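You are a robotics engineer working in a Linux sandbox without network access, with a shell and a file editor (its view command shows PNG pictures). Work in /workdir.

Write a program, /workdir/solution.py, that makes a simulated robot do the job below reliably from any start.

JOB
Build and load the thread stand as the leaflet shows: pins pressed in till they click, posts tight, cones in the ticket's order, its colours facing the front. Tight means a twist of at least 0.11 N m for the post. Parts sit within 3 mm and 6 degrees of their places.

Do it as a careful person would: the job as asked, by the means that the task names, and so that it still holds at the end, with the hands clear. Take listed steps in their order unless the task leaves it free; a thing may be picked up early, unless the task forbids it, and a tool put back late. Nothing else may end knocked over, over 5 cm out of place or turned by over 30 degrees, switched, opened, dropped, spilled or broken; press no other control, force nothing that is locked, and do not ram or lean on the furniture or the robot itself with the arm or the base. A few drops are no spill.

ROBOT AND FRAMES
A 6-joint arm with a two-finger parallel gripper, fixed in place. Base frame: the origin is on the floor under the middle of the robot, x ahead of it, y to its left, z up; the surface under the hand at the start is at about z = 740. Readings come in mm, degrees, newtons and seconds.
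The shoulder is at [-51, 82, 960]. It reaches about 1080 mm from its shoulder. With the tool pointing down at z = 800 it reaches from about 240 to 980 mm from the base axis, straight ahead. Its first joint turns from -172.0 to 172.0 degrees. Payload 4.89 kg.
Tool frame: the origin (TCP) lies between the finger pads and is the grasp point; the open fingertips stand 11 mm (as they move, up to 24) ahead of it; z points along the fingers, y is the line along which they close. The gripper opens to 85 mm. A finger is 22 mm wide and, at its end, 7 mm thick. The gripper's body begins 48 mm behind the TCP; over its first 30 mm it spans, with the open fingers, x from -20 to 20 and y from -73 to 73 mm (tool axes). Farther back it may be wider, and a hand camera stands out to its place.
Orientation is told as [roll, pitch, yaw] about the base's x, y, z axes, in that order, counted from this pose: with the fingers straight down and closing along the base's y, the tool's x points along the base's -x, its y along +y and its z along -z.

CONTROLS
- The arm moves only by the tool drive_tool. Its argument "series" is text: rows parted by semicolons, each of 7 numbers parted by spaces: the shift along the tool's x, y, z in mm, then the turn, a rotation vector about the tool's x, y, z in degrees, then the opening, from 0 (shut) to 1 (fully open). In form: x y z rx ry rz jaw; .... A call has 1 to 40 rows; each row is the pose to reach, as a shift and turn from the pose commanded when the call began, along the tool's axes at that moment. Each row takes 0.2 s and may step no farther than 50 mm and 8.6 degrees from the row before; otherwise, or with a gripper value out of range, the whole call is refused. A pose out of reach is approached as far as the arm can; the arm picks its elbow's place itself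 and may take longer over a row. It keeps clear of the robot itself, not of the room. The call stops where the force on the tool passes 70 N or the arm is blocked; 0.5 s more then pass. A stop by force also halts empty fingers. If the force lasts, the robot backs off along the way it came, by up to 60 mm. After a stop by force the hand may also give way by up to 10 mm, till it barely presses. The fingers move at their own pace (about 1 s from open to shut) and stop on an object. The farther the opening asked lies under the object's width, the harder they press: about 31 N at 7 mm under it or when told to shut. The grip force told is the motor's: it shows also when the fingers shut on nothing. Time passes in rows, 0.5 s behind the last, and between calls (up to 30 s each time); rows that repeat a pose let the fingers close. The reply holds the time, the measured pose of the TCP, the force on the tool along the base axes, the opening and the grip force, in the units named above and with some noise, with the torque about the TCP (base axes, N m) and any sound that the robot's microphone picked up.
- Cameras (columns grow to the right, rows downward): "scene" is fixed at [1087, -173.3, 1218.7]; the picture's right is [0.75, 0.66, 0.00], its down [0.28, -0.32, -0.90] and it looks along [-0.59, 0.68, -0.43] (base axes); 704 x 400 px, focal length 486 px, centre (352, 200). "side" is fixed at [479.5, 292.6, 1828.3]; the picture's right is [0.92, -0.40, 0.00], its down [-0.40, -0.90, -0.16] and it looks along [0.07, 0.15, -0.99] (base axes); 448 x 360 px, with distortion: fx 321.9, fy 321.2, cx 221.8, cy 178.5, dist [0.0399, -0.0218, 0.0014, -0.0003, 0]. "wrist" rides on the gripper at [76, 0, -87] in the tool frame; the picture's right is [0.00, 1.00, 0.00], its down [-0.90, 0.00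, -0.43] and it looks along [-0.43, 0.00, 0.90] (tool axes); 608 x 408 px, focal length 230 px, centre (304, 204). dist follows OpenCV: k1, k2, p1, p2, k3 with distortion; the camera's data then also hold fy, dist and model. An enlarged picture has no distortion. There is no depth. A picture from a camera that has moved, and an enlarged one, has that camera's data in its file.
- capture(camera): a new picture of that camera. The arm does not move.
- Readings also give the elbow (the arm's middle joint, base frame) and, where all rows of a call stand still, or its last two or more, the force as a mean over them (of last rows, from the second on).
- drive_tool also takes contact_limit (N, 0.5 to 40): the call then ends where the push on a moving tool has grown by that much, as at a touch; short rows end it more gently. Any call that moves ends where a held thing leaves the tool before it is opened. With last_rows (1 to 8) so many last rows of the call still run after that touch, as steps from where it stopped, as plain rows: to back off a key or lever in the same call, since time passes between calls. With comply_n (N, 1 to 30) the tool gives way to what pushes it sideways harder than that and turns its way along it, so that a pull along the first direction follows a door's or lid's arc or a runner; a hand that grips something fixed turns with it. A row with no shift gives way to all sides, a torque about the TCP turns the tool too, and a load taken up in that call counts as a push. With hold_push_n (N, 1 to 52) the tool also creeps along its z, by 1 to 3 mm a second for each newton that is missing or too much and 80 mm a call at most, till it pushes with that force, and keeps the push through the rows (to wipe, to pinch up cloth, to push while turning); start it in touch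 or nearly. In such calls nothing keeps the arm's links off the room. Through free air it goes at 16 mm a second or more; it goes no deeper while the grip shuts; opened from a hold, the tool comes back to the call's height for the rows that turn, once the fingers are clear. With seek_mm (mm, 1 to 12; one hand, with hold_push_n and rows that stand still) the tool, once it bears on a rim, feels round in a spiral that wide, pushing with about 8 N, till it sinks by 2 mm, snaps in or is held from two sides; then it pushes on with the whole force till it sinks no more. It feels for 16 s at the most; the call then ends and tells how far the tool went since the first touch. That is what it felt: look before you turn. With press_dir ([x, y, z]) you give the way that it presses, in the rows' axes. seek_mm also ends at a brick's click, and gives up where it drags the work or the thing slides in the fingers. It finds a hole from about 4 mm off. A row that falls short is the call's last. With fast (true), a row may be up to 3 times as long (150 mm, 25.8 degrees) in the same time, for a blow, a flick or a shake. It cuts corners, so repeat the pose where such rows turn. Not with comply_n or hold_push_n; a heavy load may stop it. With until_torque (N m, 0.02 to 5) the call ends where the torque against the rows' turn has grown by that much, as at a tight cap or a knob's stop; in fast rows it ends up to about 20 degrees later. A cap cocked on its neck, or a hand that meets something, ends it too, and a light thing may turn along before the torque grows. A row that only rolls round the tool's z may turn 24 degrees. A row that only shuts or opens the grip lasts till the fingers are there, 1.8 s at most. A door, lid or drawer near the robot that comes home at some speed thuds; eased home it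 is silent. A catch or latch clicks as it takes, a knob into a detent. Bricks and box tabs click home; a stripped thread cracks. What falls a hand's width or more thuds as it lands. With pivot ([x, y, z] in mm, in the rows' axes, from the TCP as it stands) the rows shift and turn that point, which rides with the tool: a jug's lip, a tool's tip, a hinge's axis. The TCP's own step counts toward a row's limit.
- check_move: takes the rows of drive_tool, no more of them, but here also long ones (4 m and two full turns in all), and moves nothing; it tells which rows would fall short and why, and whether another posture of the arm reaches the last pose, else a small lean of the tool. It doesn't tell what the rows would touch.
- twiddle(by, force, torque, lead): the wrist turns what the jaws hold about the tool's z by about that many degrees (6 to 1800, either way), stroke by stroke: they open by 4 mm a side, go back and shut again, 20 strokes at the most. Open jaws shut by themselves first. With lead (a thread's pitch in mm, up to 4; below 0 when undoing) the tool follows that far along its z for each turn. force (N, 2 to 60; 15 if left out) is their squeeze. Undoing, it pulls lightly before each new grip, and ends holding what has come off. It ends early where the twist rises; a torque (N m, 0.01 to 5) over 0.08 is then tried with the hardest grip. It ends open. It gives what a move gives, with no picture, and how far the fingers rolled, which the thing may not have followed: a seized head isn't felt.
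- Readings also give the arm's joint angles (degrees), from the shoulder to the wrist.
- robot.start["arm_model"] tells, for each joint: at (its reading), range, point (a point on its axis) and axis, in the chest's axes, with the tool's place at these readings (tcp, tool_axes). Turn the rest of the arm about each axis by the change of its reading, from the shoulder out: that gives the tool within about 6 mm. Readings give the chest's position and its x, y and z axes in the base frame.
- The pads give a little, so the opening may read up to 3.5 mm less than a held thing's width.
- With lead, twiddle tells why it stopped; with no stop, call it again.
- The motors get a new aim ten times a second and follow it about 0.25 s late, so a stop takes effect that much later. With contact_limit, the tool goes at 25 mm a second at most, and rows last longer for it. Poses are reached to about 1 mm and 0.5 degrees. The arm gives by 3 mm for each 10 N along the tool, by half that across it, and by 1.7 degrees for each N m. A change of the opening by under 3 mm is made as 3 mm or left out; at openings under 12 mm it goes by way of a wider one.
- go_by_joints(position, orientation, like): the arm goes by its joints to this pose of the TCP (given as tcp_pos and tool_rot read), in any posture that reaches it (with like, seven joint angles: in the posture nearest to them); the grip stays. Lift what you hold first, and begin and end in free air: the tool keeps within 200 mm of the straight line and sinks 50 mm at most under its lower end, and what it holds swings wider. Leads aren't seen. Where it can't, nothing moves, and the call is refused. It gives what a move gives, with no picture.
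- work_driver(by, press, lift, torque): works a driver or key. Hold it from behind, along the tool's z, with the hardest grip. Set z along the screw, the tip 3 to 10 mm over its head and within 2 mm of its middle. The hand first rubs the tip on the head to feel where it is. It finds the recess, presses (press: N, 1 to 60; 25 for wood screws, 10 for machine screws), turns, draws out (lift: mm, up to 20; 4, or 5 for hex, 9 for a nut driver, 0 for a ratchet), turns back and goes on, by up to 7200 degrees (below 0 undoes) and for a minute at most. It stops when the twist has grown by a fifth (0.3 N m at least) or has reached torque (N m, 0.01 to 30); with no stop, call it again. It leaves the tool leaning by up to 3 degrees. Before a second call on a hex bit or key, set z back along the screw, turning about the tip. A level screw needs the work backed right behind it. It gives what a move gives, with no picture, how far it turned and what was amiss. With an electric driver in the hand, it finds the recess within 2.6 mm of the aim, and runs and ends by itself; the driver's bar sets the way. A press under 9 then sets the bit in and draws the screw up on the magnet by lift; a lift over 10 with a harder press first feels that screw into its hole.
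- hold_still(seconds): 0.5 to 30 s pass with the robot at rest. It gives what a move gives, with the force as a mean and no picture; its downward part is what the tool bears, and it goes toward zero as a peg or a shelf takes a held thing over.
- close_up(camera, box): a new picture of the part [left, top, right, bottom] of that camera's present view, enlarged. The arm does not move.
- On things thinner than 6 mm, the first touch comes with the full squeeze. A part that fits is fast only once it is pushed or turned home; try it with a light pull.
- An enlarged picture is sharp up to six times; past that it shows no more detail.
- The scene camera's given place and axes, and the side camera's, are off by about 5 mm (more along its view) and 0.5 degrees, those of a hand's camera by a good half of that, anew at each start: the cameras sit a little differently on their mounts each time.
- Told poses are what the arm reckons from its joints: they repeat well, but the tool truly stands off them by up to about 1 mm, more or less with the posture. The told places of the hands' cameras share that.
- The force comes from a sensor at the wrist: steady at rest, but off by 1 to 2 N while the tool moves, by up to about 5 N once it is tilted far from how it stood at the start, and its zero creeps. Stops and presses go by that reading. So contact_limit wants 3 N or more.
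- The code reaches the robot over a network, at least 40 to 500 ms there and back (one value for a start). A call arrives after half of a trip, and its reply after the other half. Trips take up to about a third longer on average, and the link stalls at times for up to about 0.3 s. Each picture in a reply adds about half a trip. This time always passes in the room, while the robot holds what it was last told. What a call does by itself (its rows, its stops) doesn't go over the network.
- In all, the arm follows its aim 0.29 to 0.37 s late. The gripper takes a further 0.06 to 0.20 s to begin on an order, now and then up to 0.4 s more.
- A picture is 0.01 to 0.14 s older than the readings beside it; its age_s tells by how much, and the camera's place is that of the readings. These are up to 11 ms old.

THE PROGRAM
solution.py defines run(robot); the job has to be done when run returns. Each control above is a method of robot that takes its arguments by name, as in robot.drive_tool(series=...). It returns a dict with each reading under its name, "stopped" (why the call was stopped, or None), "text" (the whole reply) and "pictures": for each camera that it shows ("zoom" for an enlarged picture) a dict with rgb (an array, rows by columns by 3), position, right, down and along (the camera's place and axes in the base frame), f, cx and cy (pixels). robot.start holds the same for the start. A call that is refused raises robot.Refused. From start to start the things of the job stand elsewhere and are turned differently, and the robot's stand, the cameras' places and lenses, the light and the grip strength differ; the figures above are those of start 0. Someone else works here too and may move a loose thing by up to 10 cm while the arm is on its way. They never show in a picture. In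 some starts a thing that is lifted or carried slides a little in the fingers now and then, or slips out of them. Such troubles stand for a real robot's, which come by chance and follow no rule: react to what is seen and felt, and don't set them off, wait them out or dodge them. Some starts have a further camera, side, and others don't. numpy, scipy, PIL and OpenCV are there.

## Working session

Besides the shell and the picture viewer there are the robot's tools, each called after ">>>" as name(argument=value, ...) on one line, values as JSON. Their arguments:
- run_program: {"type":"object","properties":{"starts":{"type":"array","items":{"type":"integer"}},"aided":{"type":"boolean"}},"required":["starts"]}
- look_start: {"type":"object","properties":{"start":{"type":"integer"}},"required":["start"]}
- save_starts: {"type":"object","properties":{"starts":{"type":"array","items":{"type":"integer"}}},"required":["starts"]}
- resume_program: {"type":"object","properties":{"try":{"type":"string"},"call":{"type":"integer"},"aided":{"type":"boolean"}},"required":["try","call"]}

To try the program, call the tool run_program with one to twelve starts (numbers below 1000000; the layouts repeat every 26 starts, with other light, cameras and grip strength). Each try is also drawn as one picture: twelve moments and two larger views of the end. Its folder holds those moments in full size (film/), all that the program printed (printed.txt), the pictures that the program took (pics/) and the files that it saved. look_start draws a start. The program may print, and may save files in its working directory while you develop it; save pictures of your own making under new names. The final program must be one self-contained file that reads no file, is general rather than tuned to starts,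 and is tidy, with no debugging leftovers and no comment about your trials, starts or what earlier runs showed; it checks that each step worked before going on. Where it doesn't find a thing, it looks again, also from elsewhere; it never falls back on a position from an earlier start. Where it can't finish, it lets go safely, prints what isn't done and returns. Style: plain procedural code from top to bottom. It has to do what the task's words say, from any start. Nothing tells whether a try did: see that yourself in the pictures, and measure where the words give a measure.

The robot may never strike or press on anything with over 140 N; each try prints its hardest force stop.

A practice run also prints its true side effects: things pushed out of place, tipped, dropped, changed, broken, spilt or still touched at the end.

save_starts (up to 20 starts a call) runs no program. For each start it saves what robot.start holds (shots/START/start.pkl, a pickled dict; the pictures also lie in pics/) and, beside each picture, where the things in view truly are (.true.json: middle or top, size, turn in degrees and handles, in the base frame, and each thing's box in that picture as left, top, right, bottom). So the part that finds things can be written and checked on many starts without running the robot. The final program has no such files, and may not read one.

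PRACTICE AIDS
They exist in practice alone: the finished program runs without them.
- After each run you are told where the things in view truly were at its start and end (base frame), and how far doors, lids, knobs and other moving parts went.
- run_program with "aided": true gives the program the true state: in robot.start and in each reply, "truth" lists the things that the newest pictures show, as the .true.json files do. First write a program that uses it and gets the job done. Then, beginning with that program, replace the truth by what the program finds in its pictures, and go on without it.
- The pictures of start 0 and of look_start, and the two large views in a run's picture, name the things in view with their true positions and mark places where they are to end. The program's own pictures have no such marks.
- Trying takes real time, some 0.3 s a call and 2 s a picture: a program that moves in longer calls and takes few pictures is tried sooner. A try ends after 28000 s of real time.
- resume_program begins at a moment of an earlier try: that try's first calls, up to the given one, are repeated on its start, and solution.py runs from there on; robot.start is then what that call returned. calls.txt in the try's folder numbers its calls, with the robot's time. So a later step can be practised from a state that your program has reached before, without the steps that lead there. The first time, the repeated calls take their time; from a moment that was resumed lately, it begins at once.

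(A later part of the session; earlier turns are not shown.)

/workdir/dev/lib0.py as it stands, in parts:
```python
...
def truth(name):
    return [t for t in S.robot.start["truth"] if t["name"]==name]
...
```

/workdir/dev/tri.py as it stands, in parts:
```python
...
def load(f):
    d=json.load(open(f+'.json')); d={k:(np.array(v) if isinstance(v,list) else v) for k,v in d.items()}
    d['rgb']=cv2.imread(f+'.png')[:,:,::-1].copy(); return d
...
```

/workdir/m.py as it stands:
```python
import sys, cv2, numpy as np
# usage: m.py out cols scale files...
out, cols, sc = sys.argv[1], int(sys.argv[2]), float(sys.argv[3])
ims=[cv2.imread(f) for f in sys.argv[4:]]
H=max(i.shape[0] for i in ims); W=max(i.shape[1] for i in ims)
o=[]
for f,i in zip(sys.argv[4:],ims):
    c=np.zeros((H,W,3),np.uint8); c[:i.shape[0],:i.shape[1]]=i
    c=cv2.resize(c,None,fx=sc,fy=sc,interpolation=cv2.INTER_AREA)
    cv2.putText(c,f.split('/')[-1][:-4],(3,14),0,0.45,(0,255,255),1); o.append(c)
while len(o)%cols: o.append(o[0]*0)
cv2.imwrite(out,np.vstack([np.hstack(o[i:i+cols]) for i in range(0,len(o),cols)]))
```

View /tmp/a.png

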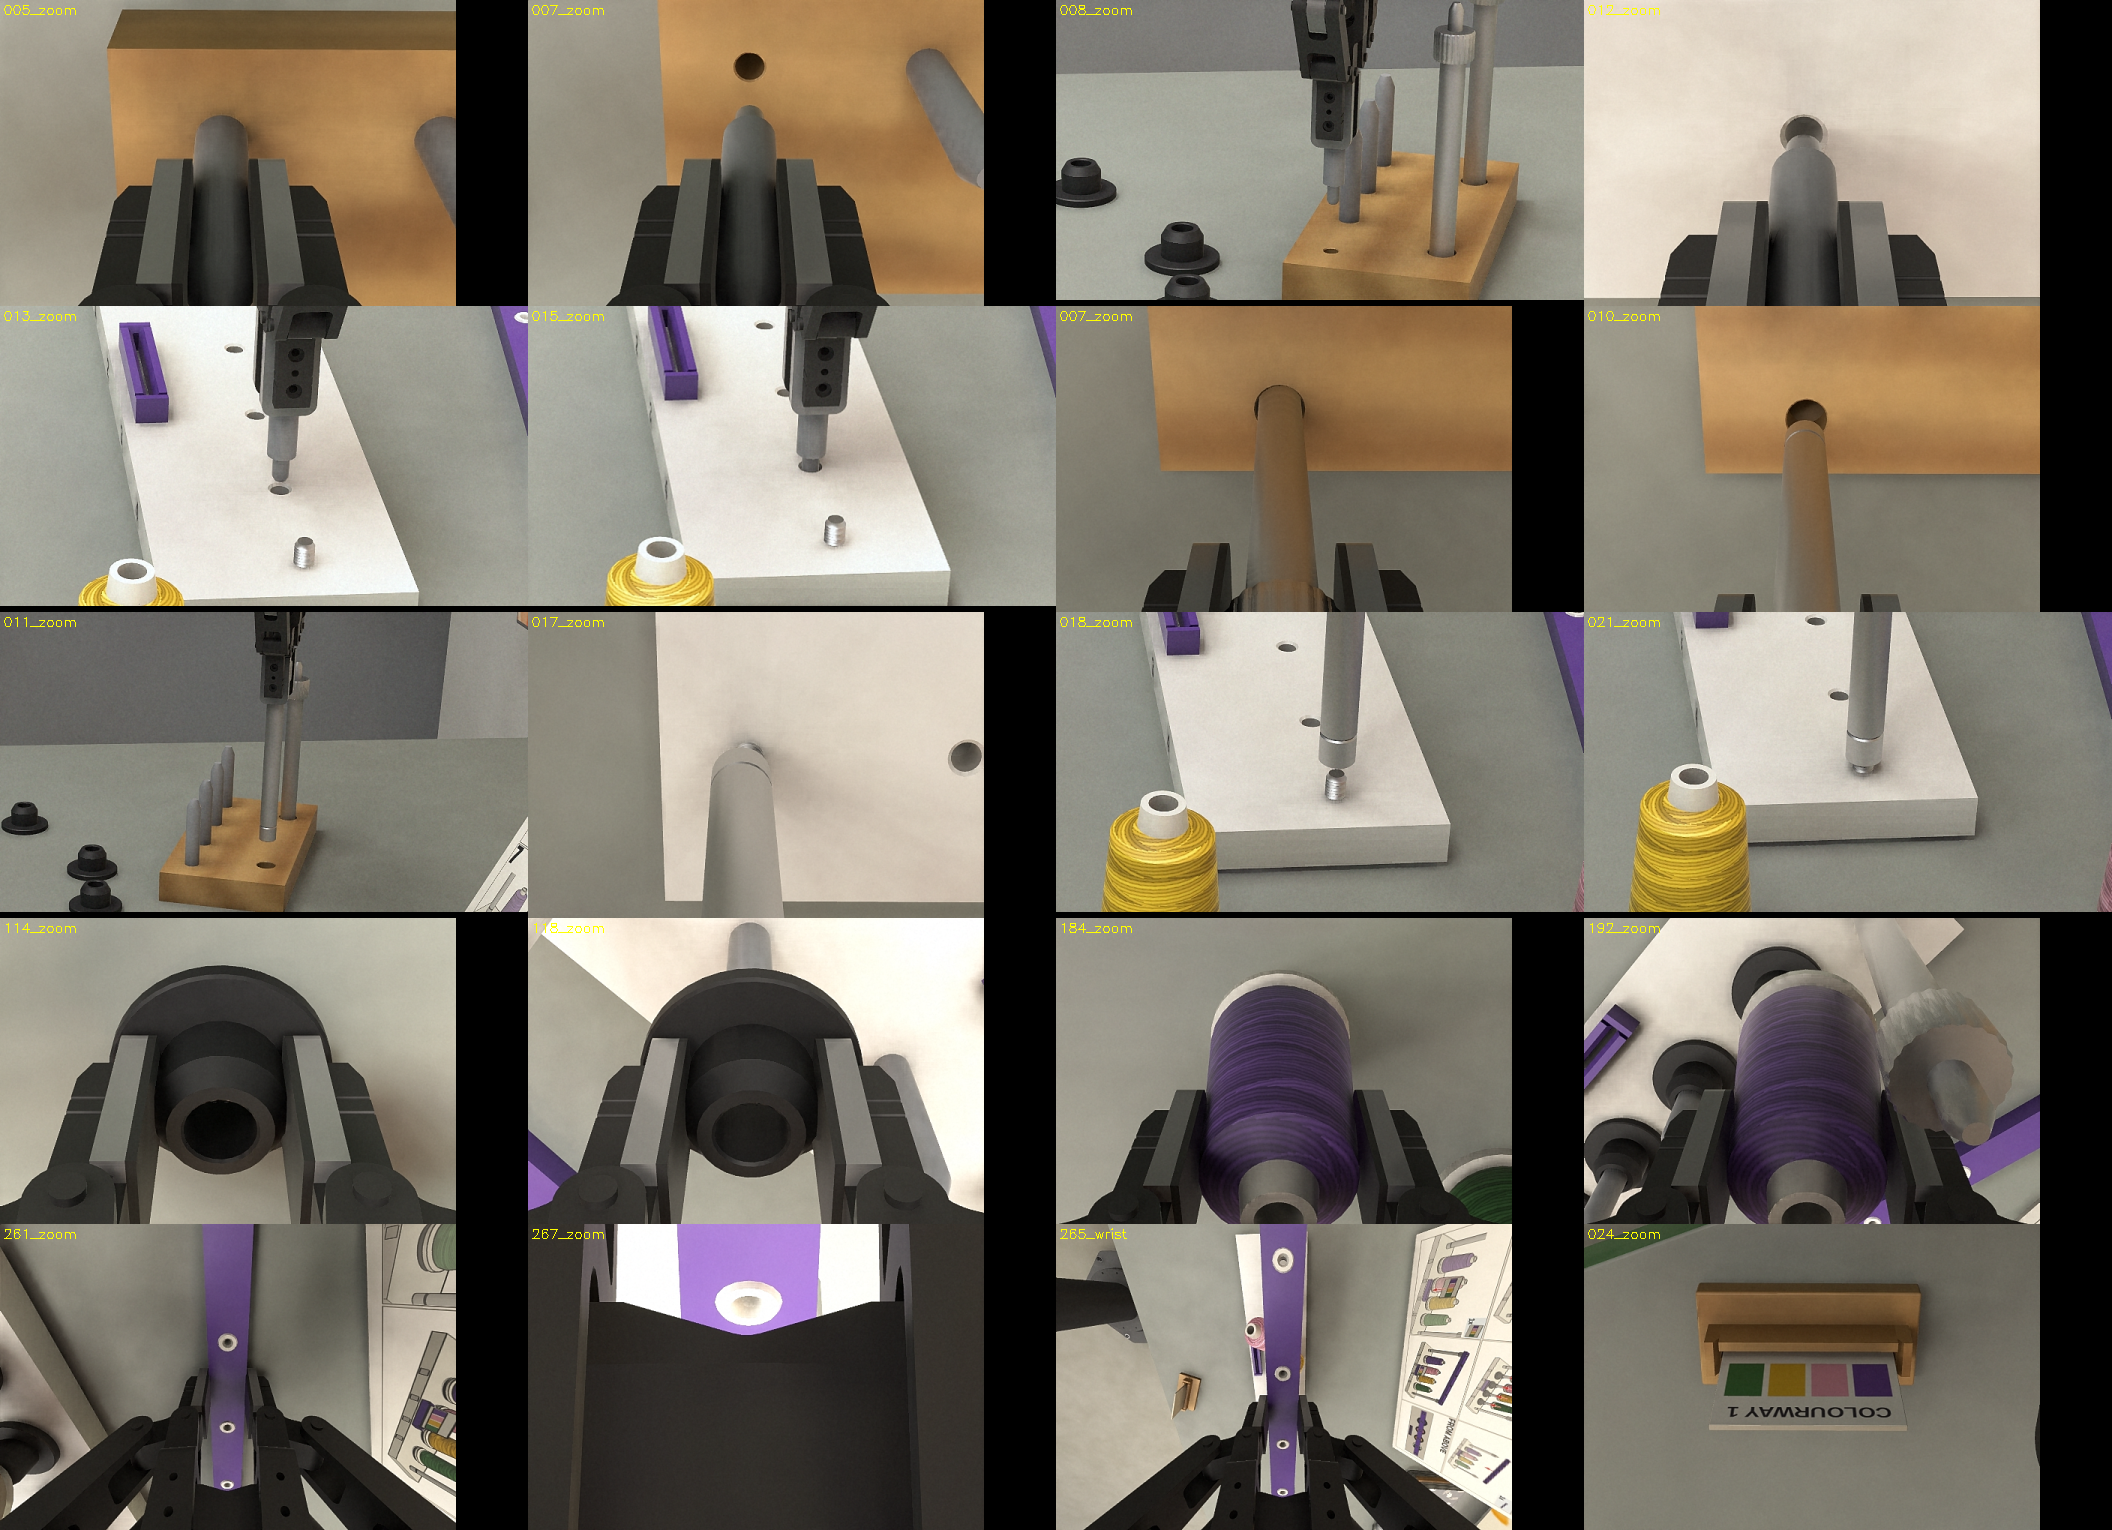

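```bash
cd /workdir && python3 -c "
import pickle,numpy as np
for s in range(16):
    r=pickle.load(open(f'shots/{s}/start.pkl','rb'))
    w=r['pictures']['wrist']
    print(s,r['tcp_pos'],r['tool_rot'],r['chest position'],r['joint angles'],w['f'],w['rgb'].shape, np.round(np.array(w['position'])-r['tcp_pos'],1), list(r['pictures']))
r=pickle.load(open('shots/3/start.pkl','rb'));print(r.keys());print(r['arm_model']);print(r['chest axes']); print({k:v for k,v in r['pictures']['wrist'].items() if k!='rgb'})
"; cat shots/3/pics/*wrist*.true.json | head -c 1500
```

```text
0 [260.2, 493.5, 1082.3] [0.0, 0.0, 0.0] [-0.1, -0.2, 960.0] [53.3, 3.8, 0.0, 95.0, 98.7, 90.0, 53.4] 230.0 (408, 608, 3) [-76.7   0.2  87.1] ['scene', 'wrist', 'side']
1 [380.3, 330.1, 1067.4] [0.0, 0.0, 0.0] [0.0, 0.0, 960.1] [28.9, -6.1, 0.0, 106.8, 100.7, 90.0, 28.9] 230.0 (408, 608, 3) [-75.8  -0.1  86.9] ['scene', 'wrist', 'side']
2 [-7.9, 533.5, 1087.8] [0.0, 0.0, 0.1] [0.1, -0.0, 959.9] [82.8, 4.4, 0.0, 93.5, 97.9, 90.0, 82.7] 230.0 (408, 608, 3) [-76.6   0.2  86.5] ['scene', 'wrist', 'side']
3 [185.7, 427.5, 1082.3] [0.0, 0.0, 0.0] [0.1, 0.1, 959.9] [56.1, -8.6, 0.0, 106.8, 98.2, 90.0, 56.1] 230.0 (408, 608, 3) [-76.7  -1.   87. ] ['scene', 'wrist', 'side']
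4 [182.9, 558.1, 1027.7] [0.0, 0.1, 0.0] [0.1, 0.1, 960.0] [64.0, 10.7, 0.0, 95.3, 105.9, 89.9, 64.0] 230.0 (408, 608, 3) [-76.4  -0.4  87.2] ['scene', 'wrist', 'side']
5 [69.2, 623.4, 1040.3] [0.0, 0.0, 0.0] [-0.1, 0.0, 960.0] [76.7, 17.2, 0.0, 85.1, 102.3, 90.0, 76.7] 230.0 (408, 608, 3) [-76.4   0.6  86.9] ['scene', 'wrist', 'side']
6 [630.3, 24.9, 1099.7] [0.0, 0.0, 0.0] [0.0, 0.0, 960.0] [-11.1, 8.8, 0.0, 86.9, 95.6, 90.0, -11.1] 230.0 (408, 608, 3) [-76.8  -0.3  87.1] ['scene', 'wrist', 'side']
7 [497.5, 253.8, 1047.2] [0.0, 0.0, 0.0] [0.1, -0.0, 959.9] [14.8, 1.0, 0.0, 103.1, 104.2, 90.0, 14.7] 230.0 (408, 608, 3) [-76.7   0.   86.7] ['scene', 'wrist', 'side']
8 [466.0, 410.6, 1048.3] [0.0, 0.0, 0.0] [-0.1, 0.0, 959.9] [31.9, 10.8, 0.0, 92.1, 102.9, 90.0, 31.9] 230.0 (408, 608, 3) [-76.9   0.4  86.7] ['scene', 'wrist', 'side']
9 [558.0, 81.2, 1031.0] [0.0, 0.0, 0.0] [0.1, 0.1, 960.1] [-6.1, 1.5, 0.0, 105.1, 106.6, 90.0, -6.1] 230.0 (408, 608, 3) [-75.6   0.5  87. ] ['scene', 'wrist', 'side']
10 [473.6, -91.2, 1030.1] [-0.1, 0.0, 0.2] [0.1, -0.2, 960.0] [-30.8, -10.2, 0.0, 115.9, 105.7, 90.1, -31.0] 230.0 (408, 608, 3) [-76.   -0.6  87.3] ['scene', 'wrist', 'side']
11 [-33.0, 554.5, 1094.8] [0.0, 0.0, 0.0] [0.1, 0.2, 960.0] [85.7, 7.6, 0.0, 88.9, 96.5, 90.0, 85.7] 230.0 (408, 608, 3) [-75.9  -0.1  86.8] ['scene', 'wrist', 'side']
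12 [245.4, 510.0, 1098.0] [0.0, 0.0, 0.0] [-0.0, 0.1, 959.9] [55.7, 4.9, 0.0, 91.5, 96.4, 90.0, 55.8] 230.0 (408, 608, 3) [-76.6   0.5  87. ] ['scene', 'wrist', 'side']
13 [16.9, 582.7, 1026.0] [0.0, 0.0, 0.0] [-0.0, 0.0, 960.0] [81.0, 12.5, 0.0, 93.4, 105.8, 90.0, 81.0] 230.0 (408, 608, 3) [-75.9   0.1  86.8] ['scene', 'wrist', 'side']
14 [432.5, 298.7, 1008.7] [-0.1, 0.0, 0.1] [0.1, -0.1, 960.0] [22.5, -1.3, 0.0, 111.3, 110.0, 90.1, 22.4] 230.0 (408, 608, 3) [-76.5  -0.5  86.8] ['scene', 'wrist', 'side']
15 [352.5, 399.0, 1070.8] [0.0, 0.0, 0.0] [0.0, -0.1, 960.0] [38.0, -1.2, 0.0, 101.9, 100.7, 90.0, 38.0] 230.0 (408, 608, 3) [-75.8   0.   87. ] ['scene', 'wrist', 'side']
dict_keys(['stopped', 'text', 'clock', 'tcp_pos', 'tool_rot', 'force', 'torque', 'grip_width', 'grasp_force', 'joint angles', 'elbow', 'chest position', 'chest axes', 'pictures', 'arm_model'])
{'at': [56.11, -8.58, 0.0, 106.78, 98.23, 90.0, 56.09], 'range': [[-170.0, 170.0], [-95.0, 112.0], [0.0, 0.0], [2.0, 164.0], [-66.0, 273.0], [-170.0, 170.0], [-175.0, 175.0]], 'point': [[60.0, 0.0, 0.0], [-54.6, 76.9, 0.0], [-54.6, 76.9, 0.0], [18.8, -48.7, 420.2], [235.1, 273.3, 364.3], [129.7, 344.2, 364.3], [185.5, 427.2, 264.4]], 'axis': [[0.0, 0.0, 1.0], [-0.8302, 0.5575, 0.0], [0.0, 0.0, 0.0], [-0.8302, 0.5575, 0.0], [0.8302, -0.5575, 0.0], [-0.5575, -0.8302, -0.0005], [0.0003, 0.0004, -1.0]], 'slides': [False, False, False, False, False, False, False], 'tcp': [185.5, 427.3, 122.3], 'tool_axes': [[-1.0, -0.0004, -0.0003], [-0.0004, 1.0, 0.0004], [0.0003, 0.0004, -1.0]]}
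[[1.0, 0.0, 0.0], [0.0, 1.0, 0.0], [0.0, 0.0, 1.0]]
{'position': array([ 109. ,  426.5, 1169.3]), 'right': array([-1.e-04,  1.e+00,  3.e-04]), 'down': array([ 0.9031, -0.    ,  0.4295]), 'along': array([ 4.295e-01,  3.000e-04, -9.031e-01]), 'f': 230.0, 'cx': 304.0, 'cy': 204.0, 'age_s': 0.024}
{"time_s": 0.0, "things": [{"name": "cone seat", "centre": [355.0, 552.0, 751.0], "size": [44.0, 44.0, 22.0], "yaw": 26.0, "tilt": 0, "foot_top_z": [740.0, 762.0], "box": [351, 214, 372, 233]}, {"name": "embroidery cone", "centre": [765.0, 105.0, 783.0], "size": [47.0, 47.0, 85.0], "yaw": -65.0, "tilt": 0, "foot_top_z": [740.0, 825.0], "box": [194, 341, 201, 351]}, {"name": "cone seat", "centre": [251.0, 551.0, 751.0], "size": [44.0, 44.0, 22.0], "yaw": 164.0, "tilt": 0, "foot_top_z": [740.0, 762.0], "box": [355, 166, 378, 188]}, {"name": "embroidery cone", "centre": [826.0, 338.0, 783.0], "size": [47.0, 47.0, 85.0], "yaw": -24.0, "tilt": 0, "foot_top_z": [740.0, 825.0], "box": [266, 353, 282, 361]}, {"name": "cone seat", "centre": [485.0, 377.0, 751.0], "size": [44.0, 44.0, 22.0], "yaw": 148.0, "tilt": 0, "foot_top_z": [740.0, 762.0], "box": [273, 263, 291, 280]}, {"name": "embroidery cone", "centre": [739.0, 207.0, 783.0], "size": [47.0, 47.0, 85.0], "yaw": -32.0, "tilt": 0, "foot_top_z": [740.0, 825.0], "box": [211, 334, 235, 374]}, {"name": "cone seat", "centre": [369.0, 454.0, 751.0], "size": [44.0, 44.0, 22.0], "yaw": 155.0, "tilt": 0, "foot_top_z": [740.0, 762.0], "box": [305, 220, 325, 238]}, {"name": "embroidery cone", "centre": [845.0, 250.0, 783.0], "size": [47.0, 47.0, 85.0], "yaw": -30.0, "tilt": 0, "foot_top_z": [740.0, 825.0], "box": [236, 358, 252, 374]}, {"name": "guide rail", "centre": [658.0, 507.0, 746.0], "size": [326.0, 22.0, 12.0], "yaw": -49.0, "tilt":
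```

```bash
cd /workdir && python3 m.py /tmp/a.png 4 0.75 $(for s in 0 1 2 3 4 5 7 9 10 12 14 15; do ls runs/011_start$s/pics/*wrist.png | sed -n 2p; done)
```

```text
(no output)
```

View /tmp/a.png

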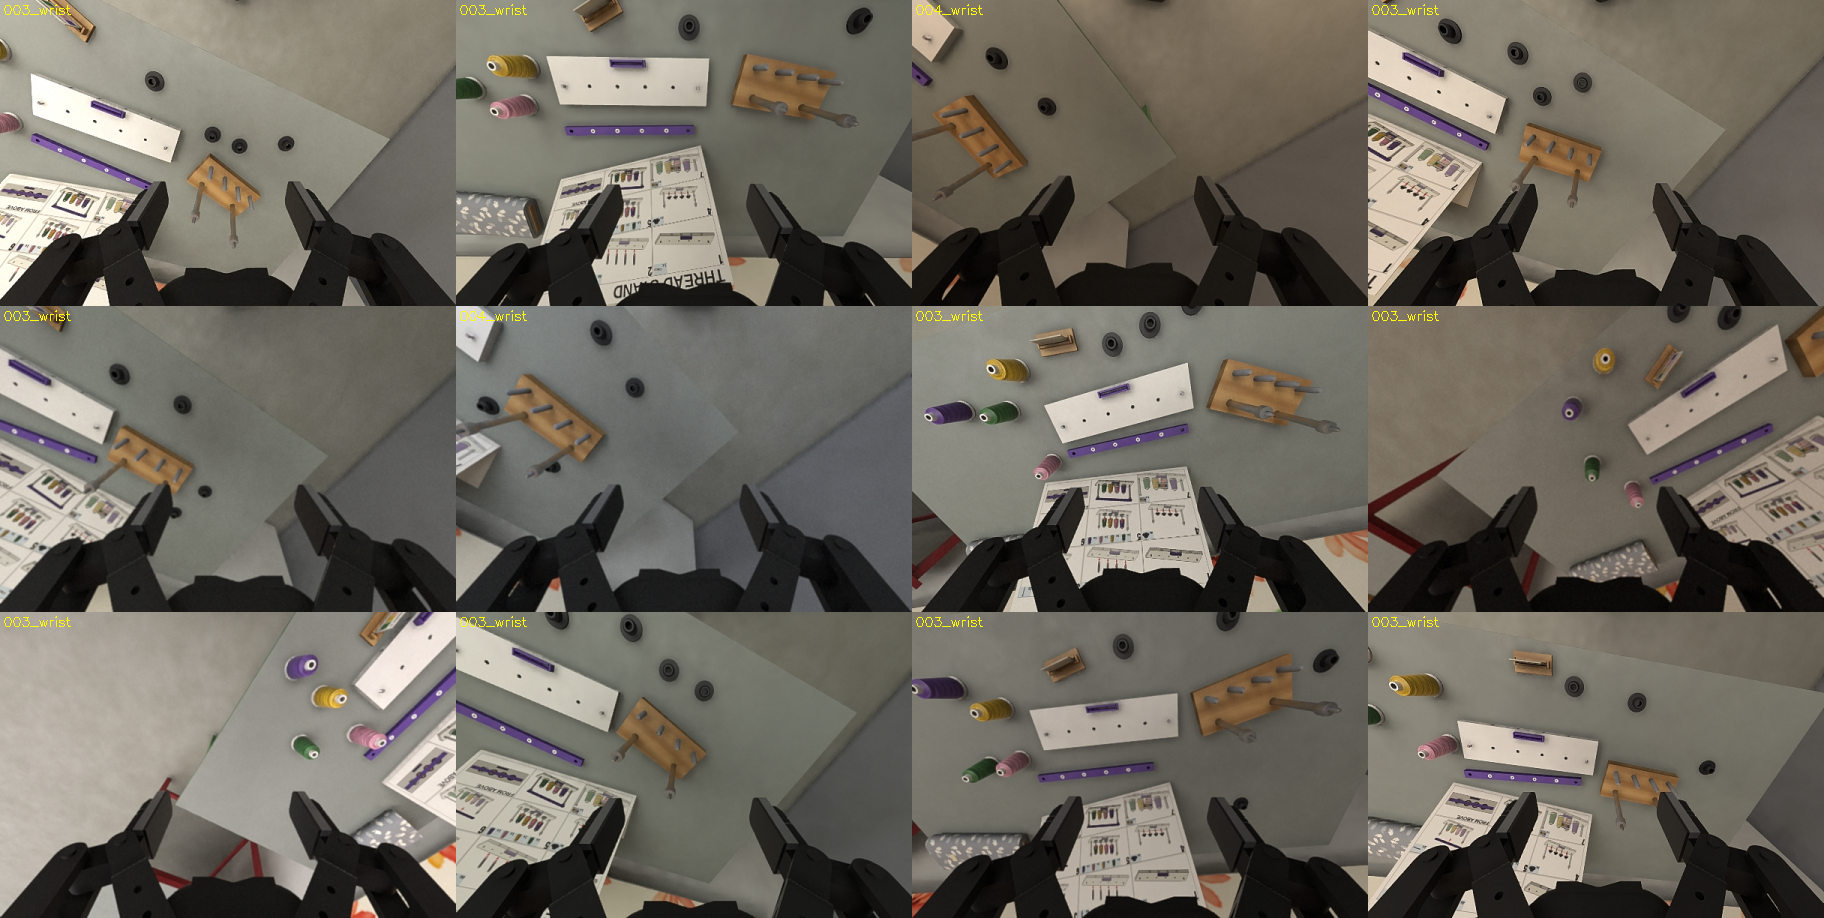

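```bash
mkdir -p /workdir/src && cd /workdir && cat > src/a_core.py <<'EOF'
import cv2
import numpy as np
from scipy.optimize import least_squares
from scipy.spatial.transform import Rotation

TABLE = 740.0

# ---------------------------------------------------------------- poses (4 x 4, mm)

def shift(x=0.0, y=0.0, z=0.0):
    pose = np.eye(4)
    pose[:3, 3] = x, y, z
    return pose


def turn(x=0.0, y=0.0, z=0.0):
    pose = np.eye(4)
    pose[:3, :3] = Rotation.from_rotvec([x, y, z], degrees=True).as_matrix()
    return pose


def twist(six):
    return shift(*six[:3]) @ turn(*six[3:])


def untwist(pose):
    return np.r_[pose[:3, 3], Rotation.from_matrix(pose[:3, :3]).as_rotvec(degrees=True)]


def inverse(pose):
    return np.linalg.inv(pose)


def apply(pose, points):
    return np.asarray(points, float) @ pose[:3, :3].T + pose[:3, 3]


def heading(vector):
    return np.degrees(np.arctan2(vector[1], vector[0]))


def wrap(angle):
    return (angle + 180) % 360 - 180


def apart(a, b):
    return np.hypot(*(a[:2, 3] - b[:2, 3]))


# ---------------------------------------------------------------- pictures

def develop(shot, mount):
    told = shift(*shot["position"])
    told[:3, :3] = np.column_stack([shot["right"], shot["down"], shot["along"]])
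    return dict(told=told, eye=told @ mount, f=shot["f"], centre=np.array([shot["cx"], shot["cy"]]) - 0.5,
                log=np.log(shot["rgb"].astype(np.float32) + 20))


def project(pic, points):
    local = apply(inverse(pic["eye"]), points)
    return pic["centre"] + pic["f"] * local[..., :2] / np.maximum(local[..., 2:], 1.0)


def sample(image, pixels):
    """The image at these pixels; NaN outside of it."""
    grid = pixels.reshape(-1, pixels.shape[-2], 2).astype(np.float32)
    values = np.concatenate([cv2.remap(image, grid[i:i + 30000], None, cv2.INTER_LINEAR, borderValue=(np.nan,) * 3)
                             for i in range(0, len(grid), 30000)])
    return values.reshape(pixels.shape[:-1] + image.shape[2:])


# ---------------------------------------------------------------- edge models
# A model is an array of edge samples: point, tangent, and by how much the log colour
# on the tangent's left (the inside of a ring or outline) exceeds that on its right.

def edge_rows(points, tangents, contrast):
    return np.hstack([points, np.broadcast_to(tangents, points.shape), np.broadcast_to(contrast, points.shape)])


def line(a, b, contrast, count=8):
    a, b = np.array(a, float), np.array(b, float)
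    return edge_rows(a + np.outer((np.arange(count) + 0.5) / count, b - a), (b - a) / np.linalg.norm(b - a), contrast)


def ring(radius, z, contrast, count=20, x=0.0, y=0.0, facing=0.0, span=360.0):
    a = np.radians(facing + span * ((np.arange(count) + 0.5) / count - 0.5))
    points = np.column_stack([x + radius * np.cos(a), y + radius * np.sin(a), 0 * a + z])
    return edge_rows(points, np.column_stack([-np.sin(a), np.cos(a), 0 * a]), contrast)


def flanks(eye, r0, z0, r1, z1, contrast, count=8, x=0.0, y=0.0):
    """The two sides of an upright round body, as seen from eye."""
    facing = np.arctan2(eye[1] - y, eye[0] - x)
    level = r0 + (r1 - r0) * (eye[2] - z0) / (z1 - z0)
    spread = np.arccos(np.clip(level / max(np.hypot(eye[0] - x, eye[1] - y), 1.0), -0.9, 0.9))
    ends = [[(x + r * np.cos(a), y + r * np.sin(a), z) for r, z in ((r0, z0), (r1, z1))]
            for a in (facing + spread, facing - spread)]
    return np.vstack([line(*ends[0], contrast, count), line(*ends[1][::-1], contrast, count)])


def outline(eye, x0, x1, y0, y1, top, foot, contrast, pitch=10.0):
    """A box's outline: sides that face the eye count at the height foot, the others at top."""
    sides = [((x0, y0), (x1, y0), eye[1] < y0), ((x1, y0), (x1, y1), eye[0] > x1),
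             ((x1, y1), (x0, y1), eye[1] > y1), ((x0, y1), (x0, y0), eye[0] < x0)]
    return np.vstack([line((*a, foot if near else top), (*b, foot if near else top), contrast,
                           int(np.clip(np.hypot(b[0] - a[0], b[1] - a[1]) / pitch, 6, 16))) for a, b, near in sides])


def lay_out(pic, model, pose):
    """A model's points, their pixels, the edges' normals in the picture, and the contrasts."""
    rows = model(apply(inverse(pose), pic["eye"][:3, 3]))
    pixels = project(pic, apply(pose, rows[:, :3]))
    along = project(pic, apply(pose, rows[:, :3] + 0.1 * rows[:, 3:6])) - pixels
    normals = along[:, ::-1] * [1, -1] / np.maximum(np.linalg.norm(along, axis=1, keepdims=True), 1e-9)
    return rows[:, :3], pixels, normals, rows[:, 6:]


def agreement(image, pixels, normals, contrast, width):
    """For each sample, from -1 to 1, how well the picture shows its edge."""
    step = sample(image, pixels + width * normals) - sample(image, pixels - width * normals)
    return np.nan_to_num(np.clip((step * contrast).sum(-1) / (contrast ** 2).sum(-1), -1, 1))


def pixel_size(pic, pose):
    return max(apply(inverse(pic["eye"]), pose[:3, 3])[2], 60.0) / pic["f"]


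def search(pic, model, pose, reach, swing=0.0, step=1.0):
    """The best match among poses up to reach mm and swing degrees from this one, in its own plane."""
    width = max(1.2, step / pixel_size(pic, pose))
    image = cv2.GaussianBlur(pic["log"], (0, 0), 0.5 * width)
    ticks = np.arange(-reach, reach + step / 2, step)
    offsets = np.array([(x, y, 0) for x in ticks for y in ticks])
    extent = np.linalg.norm(lay_out(pic, model, pose)[0][:, :2], axis=1).max()
    best = (-1.0, pose)
    for angle in np.linspace(-swing, swing, 1 + 2 * int(np.ceil(np.radians(swing) * extent / step / 1.5))):
        turned = pose @ turn(z=angle)
        points, _, normals, contrast = lay_out(pic, model, turned)
        scores = agreement(image, project(pic, apply(turned, points + offsets[:, None])), normals, contrast, width).mean(1)
        if scores.max() > best[0]:
            best = (scores.max(), turned @ shift(*offsets[scores.argmax()]))
    return best[1], best[0]


def snap(pic, model, pose, reach):
    """Model points with the edge pixels found within reach mm of them, their normals and weights."""
    points, pixels, normals, contrast = lay_out(pic, model, pose)
    half = max(2.0, reach / pixel_size(pic, pose))
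    ticks = np.arange(-half, half + 0.1, 0.25)
    image = cv2.GaussianBlur(pic["log"], (0, 0), 0.8)
    slope = sample(image, pixels + (ticks[:, None, None] + 1) * normals) - sample(image, pixels + (ticks[:, None, None] - 1) * normals)
    slope = np.nan_to_num((slope * contrast).sum(-1) / (contrast ** 2).sum(-1))
    peak = slope.argmax(0)
    weights = np.clip(slope.max(0) * 1.5, 0, 1) * (peak > 0) * (peak < len(ticks) - 1)
    return points, pixels + ticks[peak, None] * normals, normals, weights


def refine(pics, model, pose, slack, reach=1.5):
    """Fit a pose to the edges. slack: how far it may shift and turn along its own six axes."""
    slack = np.array(slack, float)
    free = np.flatnonzero(slack)
    change = np.zeros(6)

    def misfit(values):
        change[free] = values
        moved = pose @ twist(change)
        return np.concatenate([weights * ((project(pic, apply(moved, points)) - pixels) * normals).sum(1)
                               for pic, (points, pixels, normals, weights) in zip(pics, found)] + [values / slack[free]])

    for near in (reach, reach / 2, reach / 3):
        found = [snap(pic, model, pose @ twist(change), near) for pic in pics]
        change[free] = least_squares(misfit, change[free].copy(), loss="soft_l1", f_scale=0.5).x
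    return pose @ twist(change)


def match(pic, model, pose):
    """The share of a model's edges that the picture shows at this pose."""
    _, pixels, normals, contrast = lay_out(pic, model, pose)
    width = max(1.5, 0.6 / pixel_size(pic, pose))
    return agreement(cv2.GaussianBlur(pic["log"], (0, 0), 0.5 * width), pixels, normals, contrast, width).mean()


def fit(pic, model, pose, reach, swing=0.0, step=1.0):
    pose, _ = search(pic, model, pose, reach, swing, step)
    pose = refine([pic], model, pose, (5, 5, 0, 0, 0, swing), 1.5 * step)
    return pose, match(pic, model, pose)
EOF
cat > dev/off.py <<'EOF'
import json, glob, pickle, sys, os
import numpy as np, cv2
W='/workdir/'
def src(*names):
    g={}
    for n in names: exec(compile(open(W+'src/'+n+'.py').read(),n,'exec'),g)
    return g
def shot(f):
    f=f[:-4] if f.endswith('.png') else f
    d=json.load(open(f+'.json')); d={k:(np.array(v) if isinstance(v,list) else v) for k,v in d.items()}
    d['rgb']=cv2.imread(f+'.png')[:,:,::-1].copy(); return d
def bgr(pic,k=1):
    im=np.clip(np.exp(pic['log'])-20,0,255).astype(np.uint8)[:,:,::-1].copy()
    return cv2.resize(im,None,fx=k,fy=k,interpolation=cv2.INTER_CUBIC) if k!=1 else im
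def draw(g,im,pic,model,pose,k=1,col=None):
    _,px,n,c=g['lay_out'](pic,model,pose)
    w=max(1.5,0.6/g['pixel_size'](pic,pose))
    a=g['agreement'](cv2.GaussianBlur(pic['log'],(0,0),.5*w),px,n,c,w)
    for p,s in zip(px,a):
        if np.abs(p).max()<5000: cv2.circle(im,tuple(int(round(v)) for v in ((p+.5)*k-.5)*16),20,col or ((0,255,0) if s>.6 else (0,255,255) if s>.2 else (0,0,255)),-1,cv2.LINE_AA,4)
    return im
def mont(ims,cols,out='/tmp/a.png',sc=1):
    H=max(i.shape[0] for i in ims); Wd=max(i.shape[1] for i in ims); o=[]
    for i in ims:
        c=np.zeros((H,Wd,3),np.uint8); c[:i.shape[0],:i.shape[1]]=i; o.append(c)
    while len(o)%cols: o.append(o[0]*0)
    m=np.vstack([np.hstack(o[i:i+cols]) for i in range(0,len(o),cols)])
    cv2.imwrite(out,cv2.resize(m,None,fx=sc,fy=sc,interpolation=cv2.INTER_AREA) if sc!=1 else m)
def top(g,pic,pose,hx,hy,res,grid=10):
    "rectified view on the xy plane of pose, y up"
    x,y=np.meshgrid(np.arange(-hx,hx,res),-np.arange(-hy,hy,res))
    im=g['sample'](pic['log'],g['project'](pic,g['apply'](pose,np.stack([x,y,0*x],-1))))
    im=np.clip(np.nan_to_num(np.exp(im)-20),0,255).astype(np.uint8)[:,:,::-1].copy()
    if grid:
        for v in np.arange(-(hx//grid)*grid,hx,grid):
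            for w in np.arange(-(hy//grid)*grid,hy,grid):
                cv2.circle(im,(int(round((v+hx)/res)),int(round((hy-w)/res))),1,(0,0,255) if v==0 or w==0 else (255,255,0),-1)
    return im
EOF
cat > /tmp/t1.py <<'EOF'
import sys; sys.path.insert(0,'/workdir/dev')
from off import *
g=src('a_core'); globals().update({k:v for k,v in g.items() if not k.startswith('__')})
fs=[f'runs/005_start0/pics/{n:03d}_zoom' for n in (5,8,10,13,15,18,20,23,25)]
pics=[develop(shot(f),np.eye(4)) for f in fs]
base=shift(593.3,523.4,760)@turn(z=-45.02)
DARK=np.array([-.3]*3)
hole=lambda e: ring(3.9,-0.8,DARK,16)
obs=[]
for p in pics:
    for u in (-93,-31,31,93):
        P,s=fit(p,hole,base@shift(u),6,0,0.7)
        if s>.8: obs.append((p,u,project(p,P[:3,3])))
    print(np.round(p['told'][:3,3]),p['f'],len(obs))
def res(v):
    B=base@twist([v[6],v[7],0,0,0,v[8]]); M=twist(v[:6]); o=[]
    for p,u,px in obs:
        q=dict(p,eye=p['told']@M); o+=list((project(q,apply(B,[u,0,0]))-px)*pixel_size(p,B))
    return np.r_[o,v[:3]/30,v[3:6]/3]
r=least_squares(res,np.zeros(9)); print(np.round(r.x,2),np.std(r.fun))
pickle.dump((twist(r.x[:6]),base@twist([r.x[6],r.x[7],0,0,0,r.x[8]])),open('dev/cal0.pkl','wb'))
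M,B=pickle.load(open('dev/cal0.pkl','rb'))
L=lambda n,r='005',k='zoom': develop(shot(f'runs/{r}_start0/pics/{n:03d}_{k}'),M)
H=shift(370,793.5,766)@turn(z=-64)
mont([top(g,L(18),B,180,70,.4),top(g,L(20),B@shift(0,-46,14),45,17,.1,5),top(g,L(33),H@shift(0,30),180,70,.4),top(g,L(25),B@shift(0,-46,14),45,17,.1,5)],2)
EOF
python3 /tmp/t1.py
```

```text
[541. 578. 987.] 459.9 3
[519. 524. 987.] 459.9 7
[542. 470. 987.] 459.9 11
[595. 447. 987.] 459.9 15
[650. 470. 987.] 459.9 19
[542. 470. 938.] 368.0 23
[527. 456. 923.] 688.8 25
[509. 545. 923.] 689.9 27
[563. 491. 923.] 689.9 29
[-0.02 -0.05 -2.71  0.32  0.32 -0.1  -0.04  0.    0.07] 0.1403688386784848
```

View /tmp/a.png

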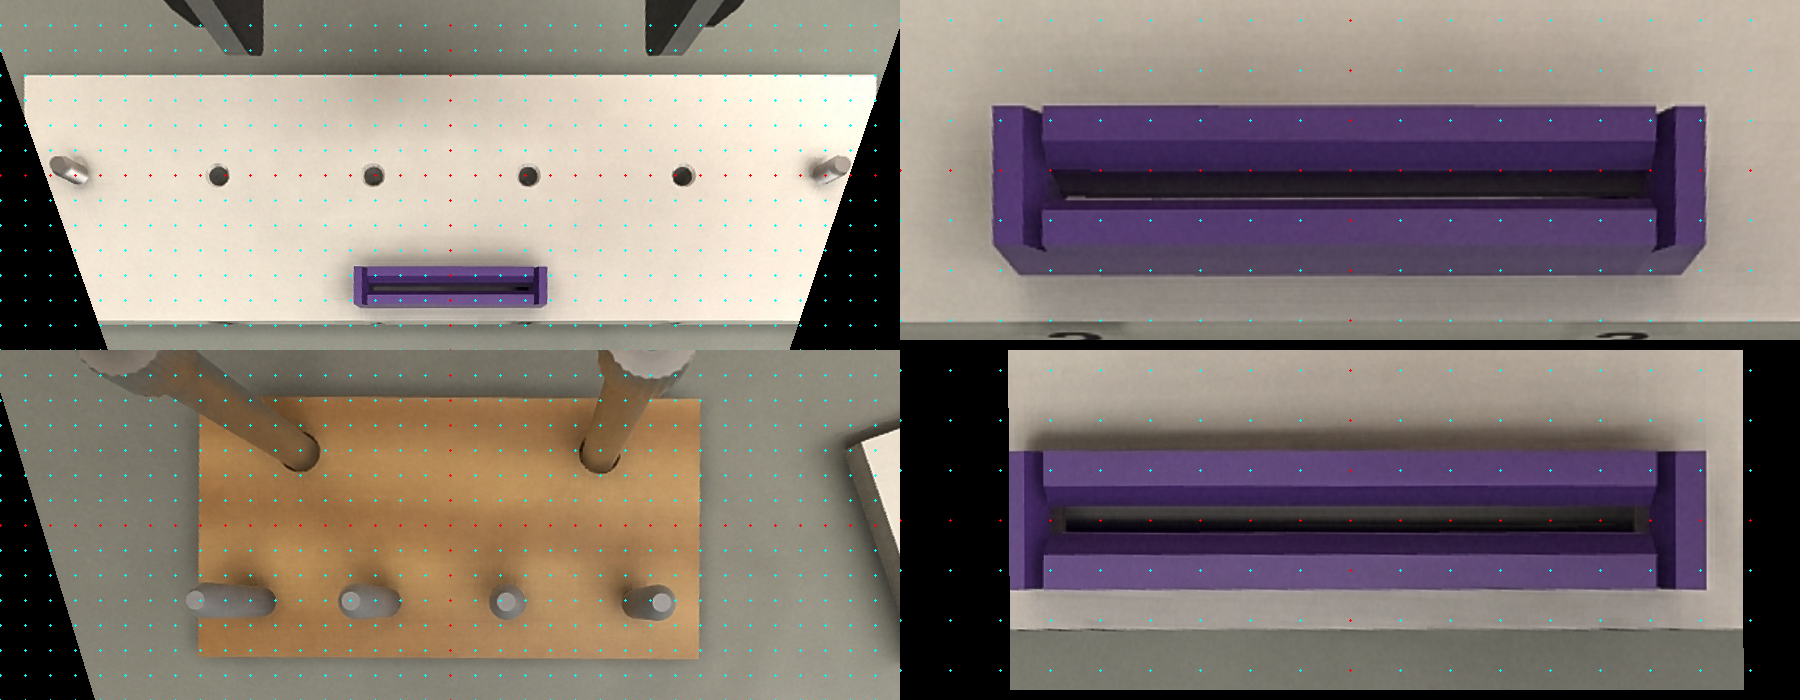

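```bash
cd /workdir && cat > src/b_models.py <<'EOF'
# ---------------------------------------------------------------- the things of the job
# Each thing's origin is the middle of its foot; the base's lies on its top, amid the holes.

BRIGHT = np.array([0.2, 0.2, 0.2])
WOOD = np.array([0.25, 0.05, -0.15])
PURPLE = np.array([-0.15, -0.35, 0.05])
STEEL = np.array([-0.15, 0.0, 0.2])

HOLES = (-93.0, -31.0, 31.0, 93.0)
STUDS = (-148.0, 148.0)
SLOT = -46.0


def facing(eye):
    return heading(eye)


def hole_edges(eye):
    return ring(3.9, -0.8, -1.5 * BRIGHT, 16)


def base_edges(eye):
    return np.vstack([outline(eye, -170, 170, -58, 40, 0, 0, BRIGHT),
                      outline(eye, -35.6, 35.6, SLOT - 7, SLOT + 7, 14, 0, 2 * PURPLE - BRIGHT)])


def holder_edges(eye):
    return np.vstack([outline(eye, -100, 100, -52, 52, 26, 26, WOOD)] + [ring(7.5, 26, STEEL, 6, x, 30, facing(eye - [x, 30, 0]), 120) for x in ()])


def pin_edges(eye):
    return np.vstack([ring(3, 69, 0.5 * BRIGHT, 12), flanks(eye, 6, 14, 6, 58, STEEL), ring(6, 12, STEEL, 8, facing=facing(eye), span=170)])


def post_edges(eye):
    return np.vstack([ring(2.2, 165, 0.5 * BRIGHT, 12), ring(10.8, 149, 0.5 * BRIGHT, 24), flanks(eye, 7, 24, 7, 120, WOOD),ring(8, 22, -BRIGHT, 8, facing=facing(eye), span=170)])


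def seat_edges(eye):
    return np.vstack([ring(22, 0, -BRIGHT, 12, facing=facing(eye), span=170), ring(22, 4, -BRIGHT, 12, facing=facing(eye) + 180, span=170),
                      ring(6.8, 22, -0.5 * BRIGHT, 12), ring(9.5, 22, 0.5 * BRIGHT, 12)])


def cone_edges(eye):
    return np.vstack([ring(5, 85, -2 * BRIGHT, 12), ring(8, 85, BRIGHT, 16), ring(23.5, 0, BRIGHT, 12, facing=facing(eye), span=150),
      ring(22, 5, -BRIGHT, 12, facing=facing(eye), span=150),ring(18, 72, -BRIGHT, 12, facing=facing(eye)+180, span=150)])


def rail_edges(eye):
    return np.vstack([outline(eye, -163, 163, -11, 11, 12, 0, PURPLE)] + [ring(5.5, 12.5, BRIGHT - PURPLE, 8, x) for x in HOLES]+[ring(5.75, 12, -BRIGHT, 8, x) for x in STUDS])
EOF
cat > /tmp/t2.py <<'EOF'
import sys; sys.path.insert(0,'/workdir/dev')
from off import *
g=src('a_core','b_models'); globals().update({k:v for k,v in g.items() if not k.startswith('__')})
M,B=pickle.load(open('dev/cal0.pkl','rb'))
L=lambda n,r='005',k='zoom': develop(shot(f'runs/{r}_start0/pics/{n:03d}_{k}'),M)
T=pickle.load(open('runs/011_start0/truth.pkl','rb'))
def near(pic,name):
    c=[t for t in T if t['name']==name]
    t=min(c,key=lambda t:np.linalg.norm(project(pic,np.array(t['centre']))-pic['centre']))
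    return shift(*t['centre'][:2],t['foot_top_z'][0])@turn(z=t['yaw'])
ims=[]
for n,name,m,sw in ((34,'spool pin',pin_edges,0),(41,'spool pin',pin_edges,0),(36,'post',post_edges,0),(44,'post',post_edges,0),(48,'cone seat',seat_edges,0),(50,'cone seat',seat_edges,0),(55,'embroidery cone',cone_edges,0),(58,'embroidery cone',cone_edges,0),(63,'guide rail',rail_edges,0)):
    p=L(n); P0=near(p,name); P,s=fit(p,m,P0,3,sw,.5); print(n,name,np.round(P[:2,3]-P0[:2,3],2),round(s,2))
    ims.append(draw(g,bgr(p),p,m,P))
mont(ims,3)
EOF
python3 /tmp/t2.py
```

```text
34 spool pin [-1.14  0.06] 0.93
41 spool pin [-0.6   0.49] 0.54
36 post [-0.94 -0.45] 0.53
44 post [0.31 0.12] 0.28
48 cone seat [-0.1   0.85] 0.72
50 cone seat [0.03 0.48] 0.89
55 embroidery cone [0.02 0.2 ] 0.61
58 embroidery cone [ 0.19 -0.41] 0.8
63 guide rail [0.19 1.85] 0.1
```

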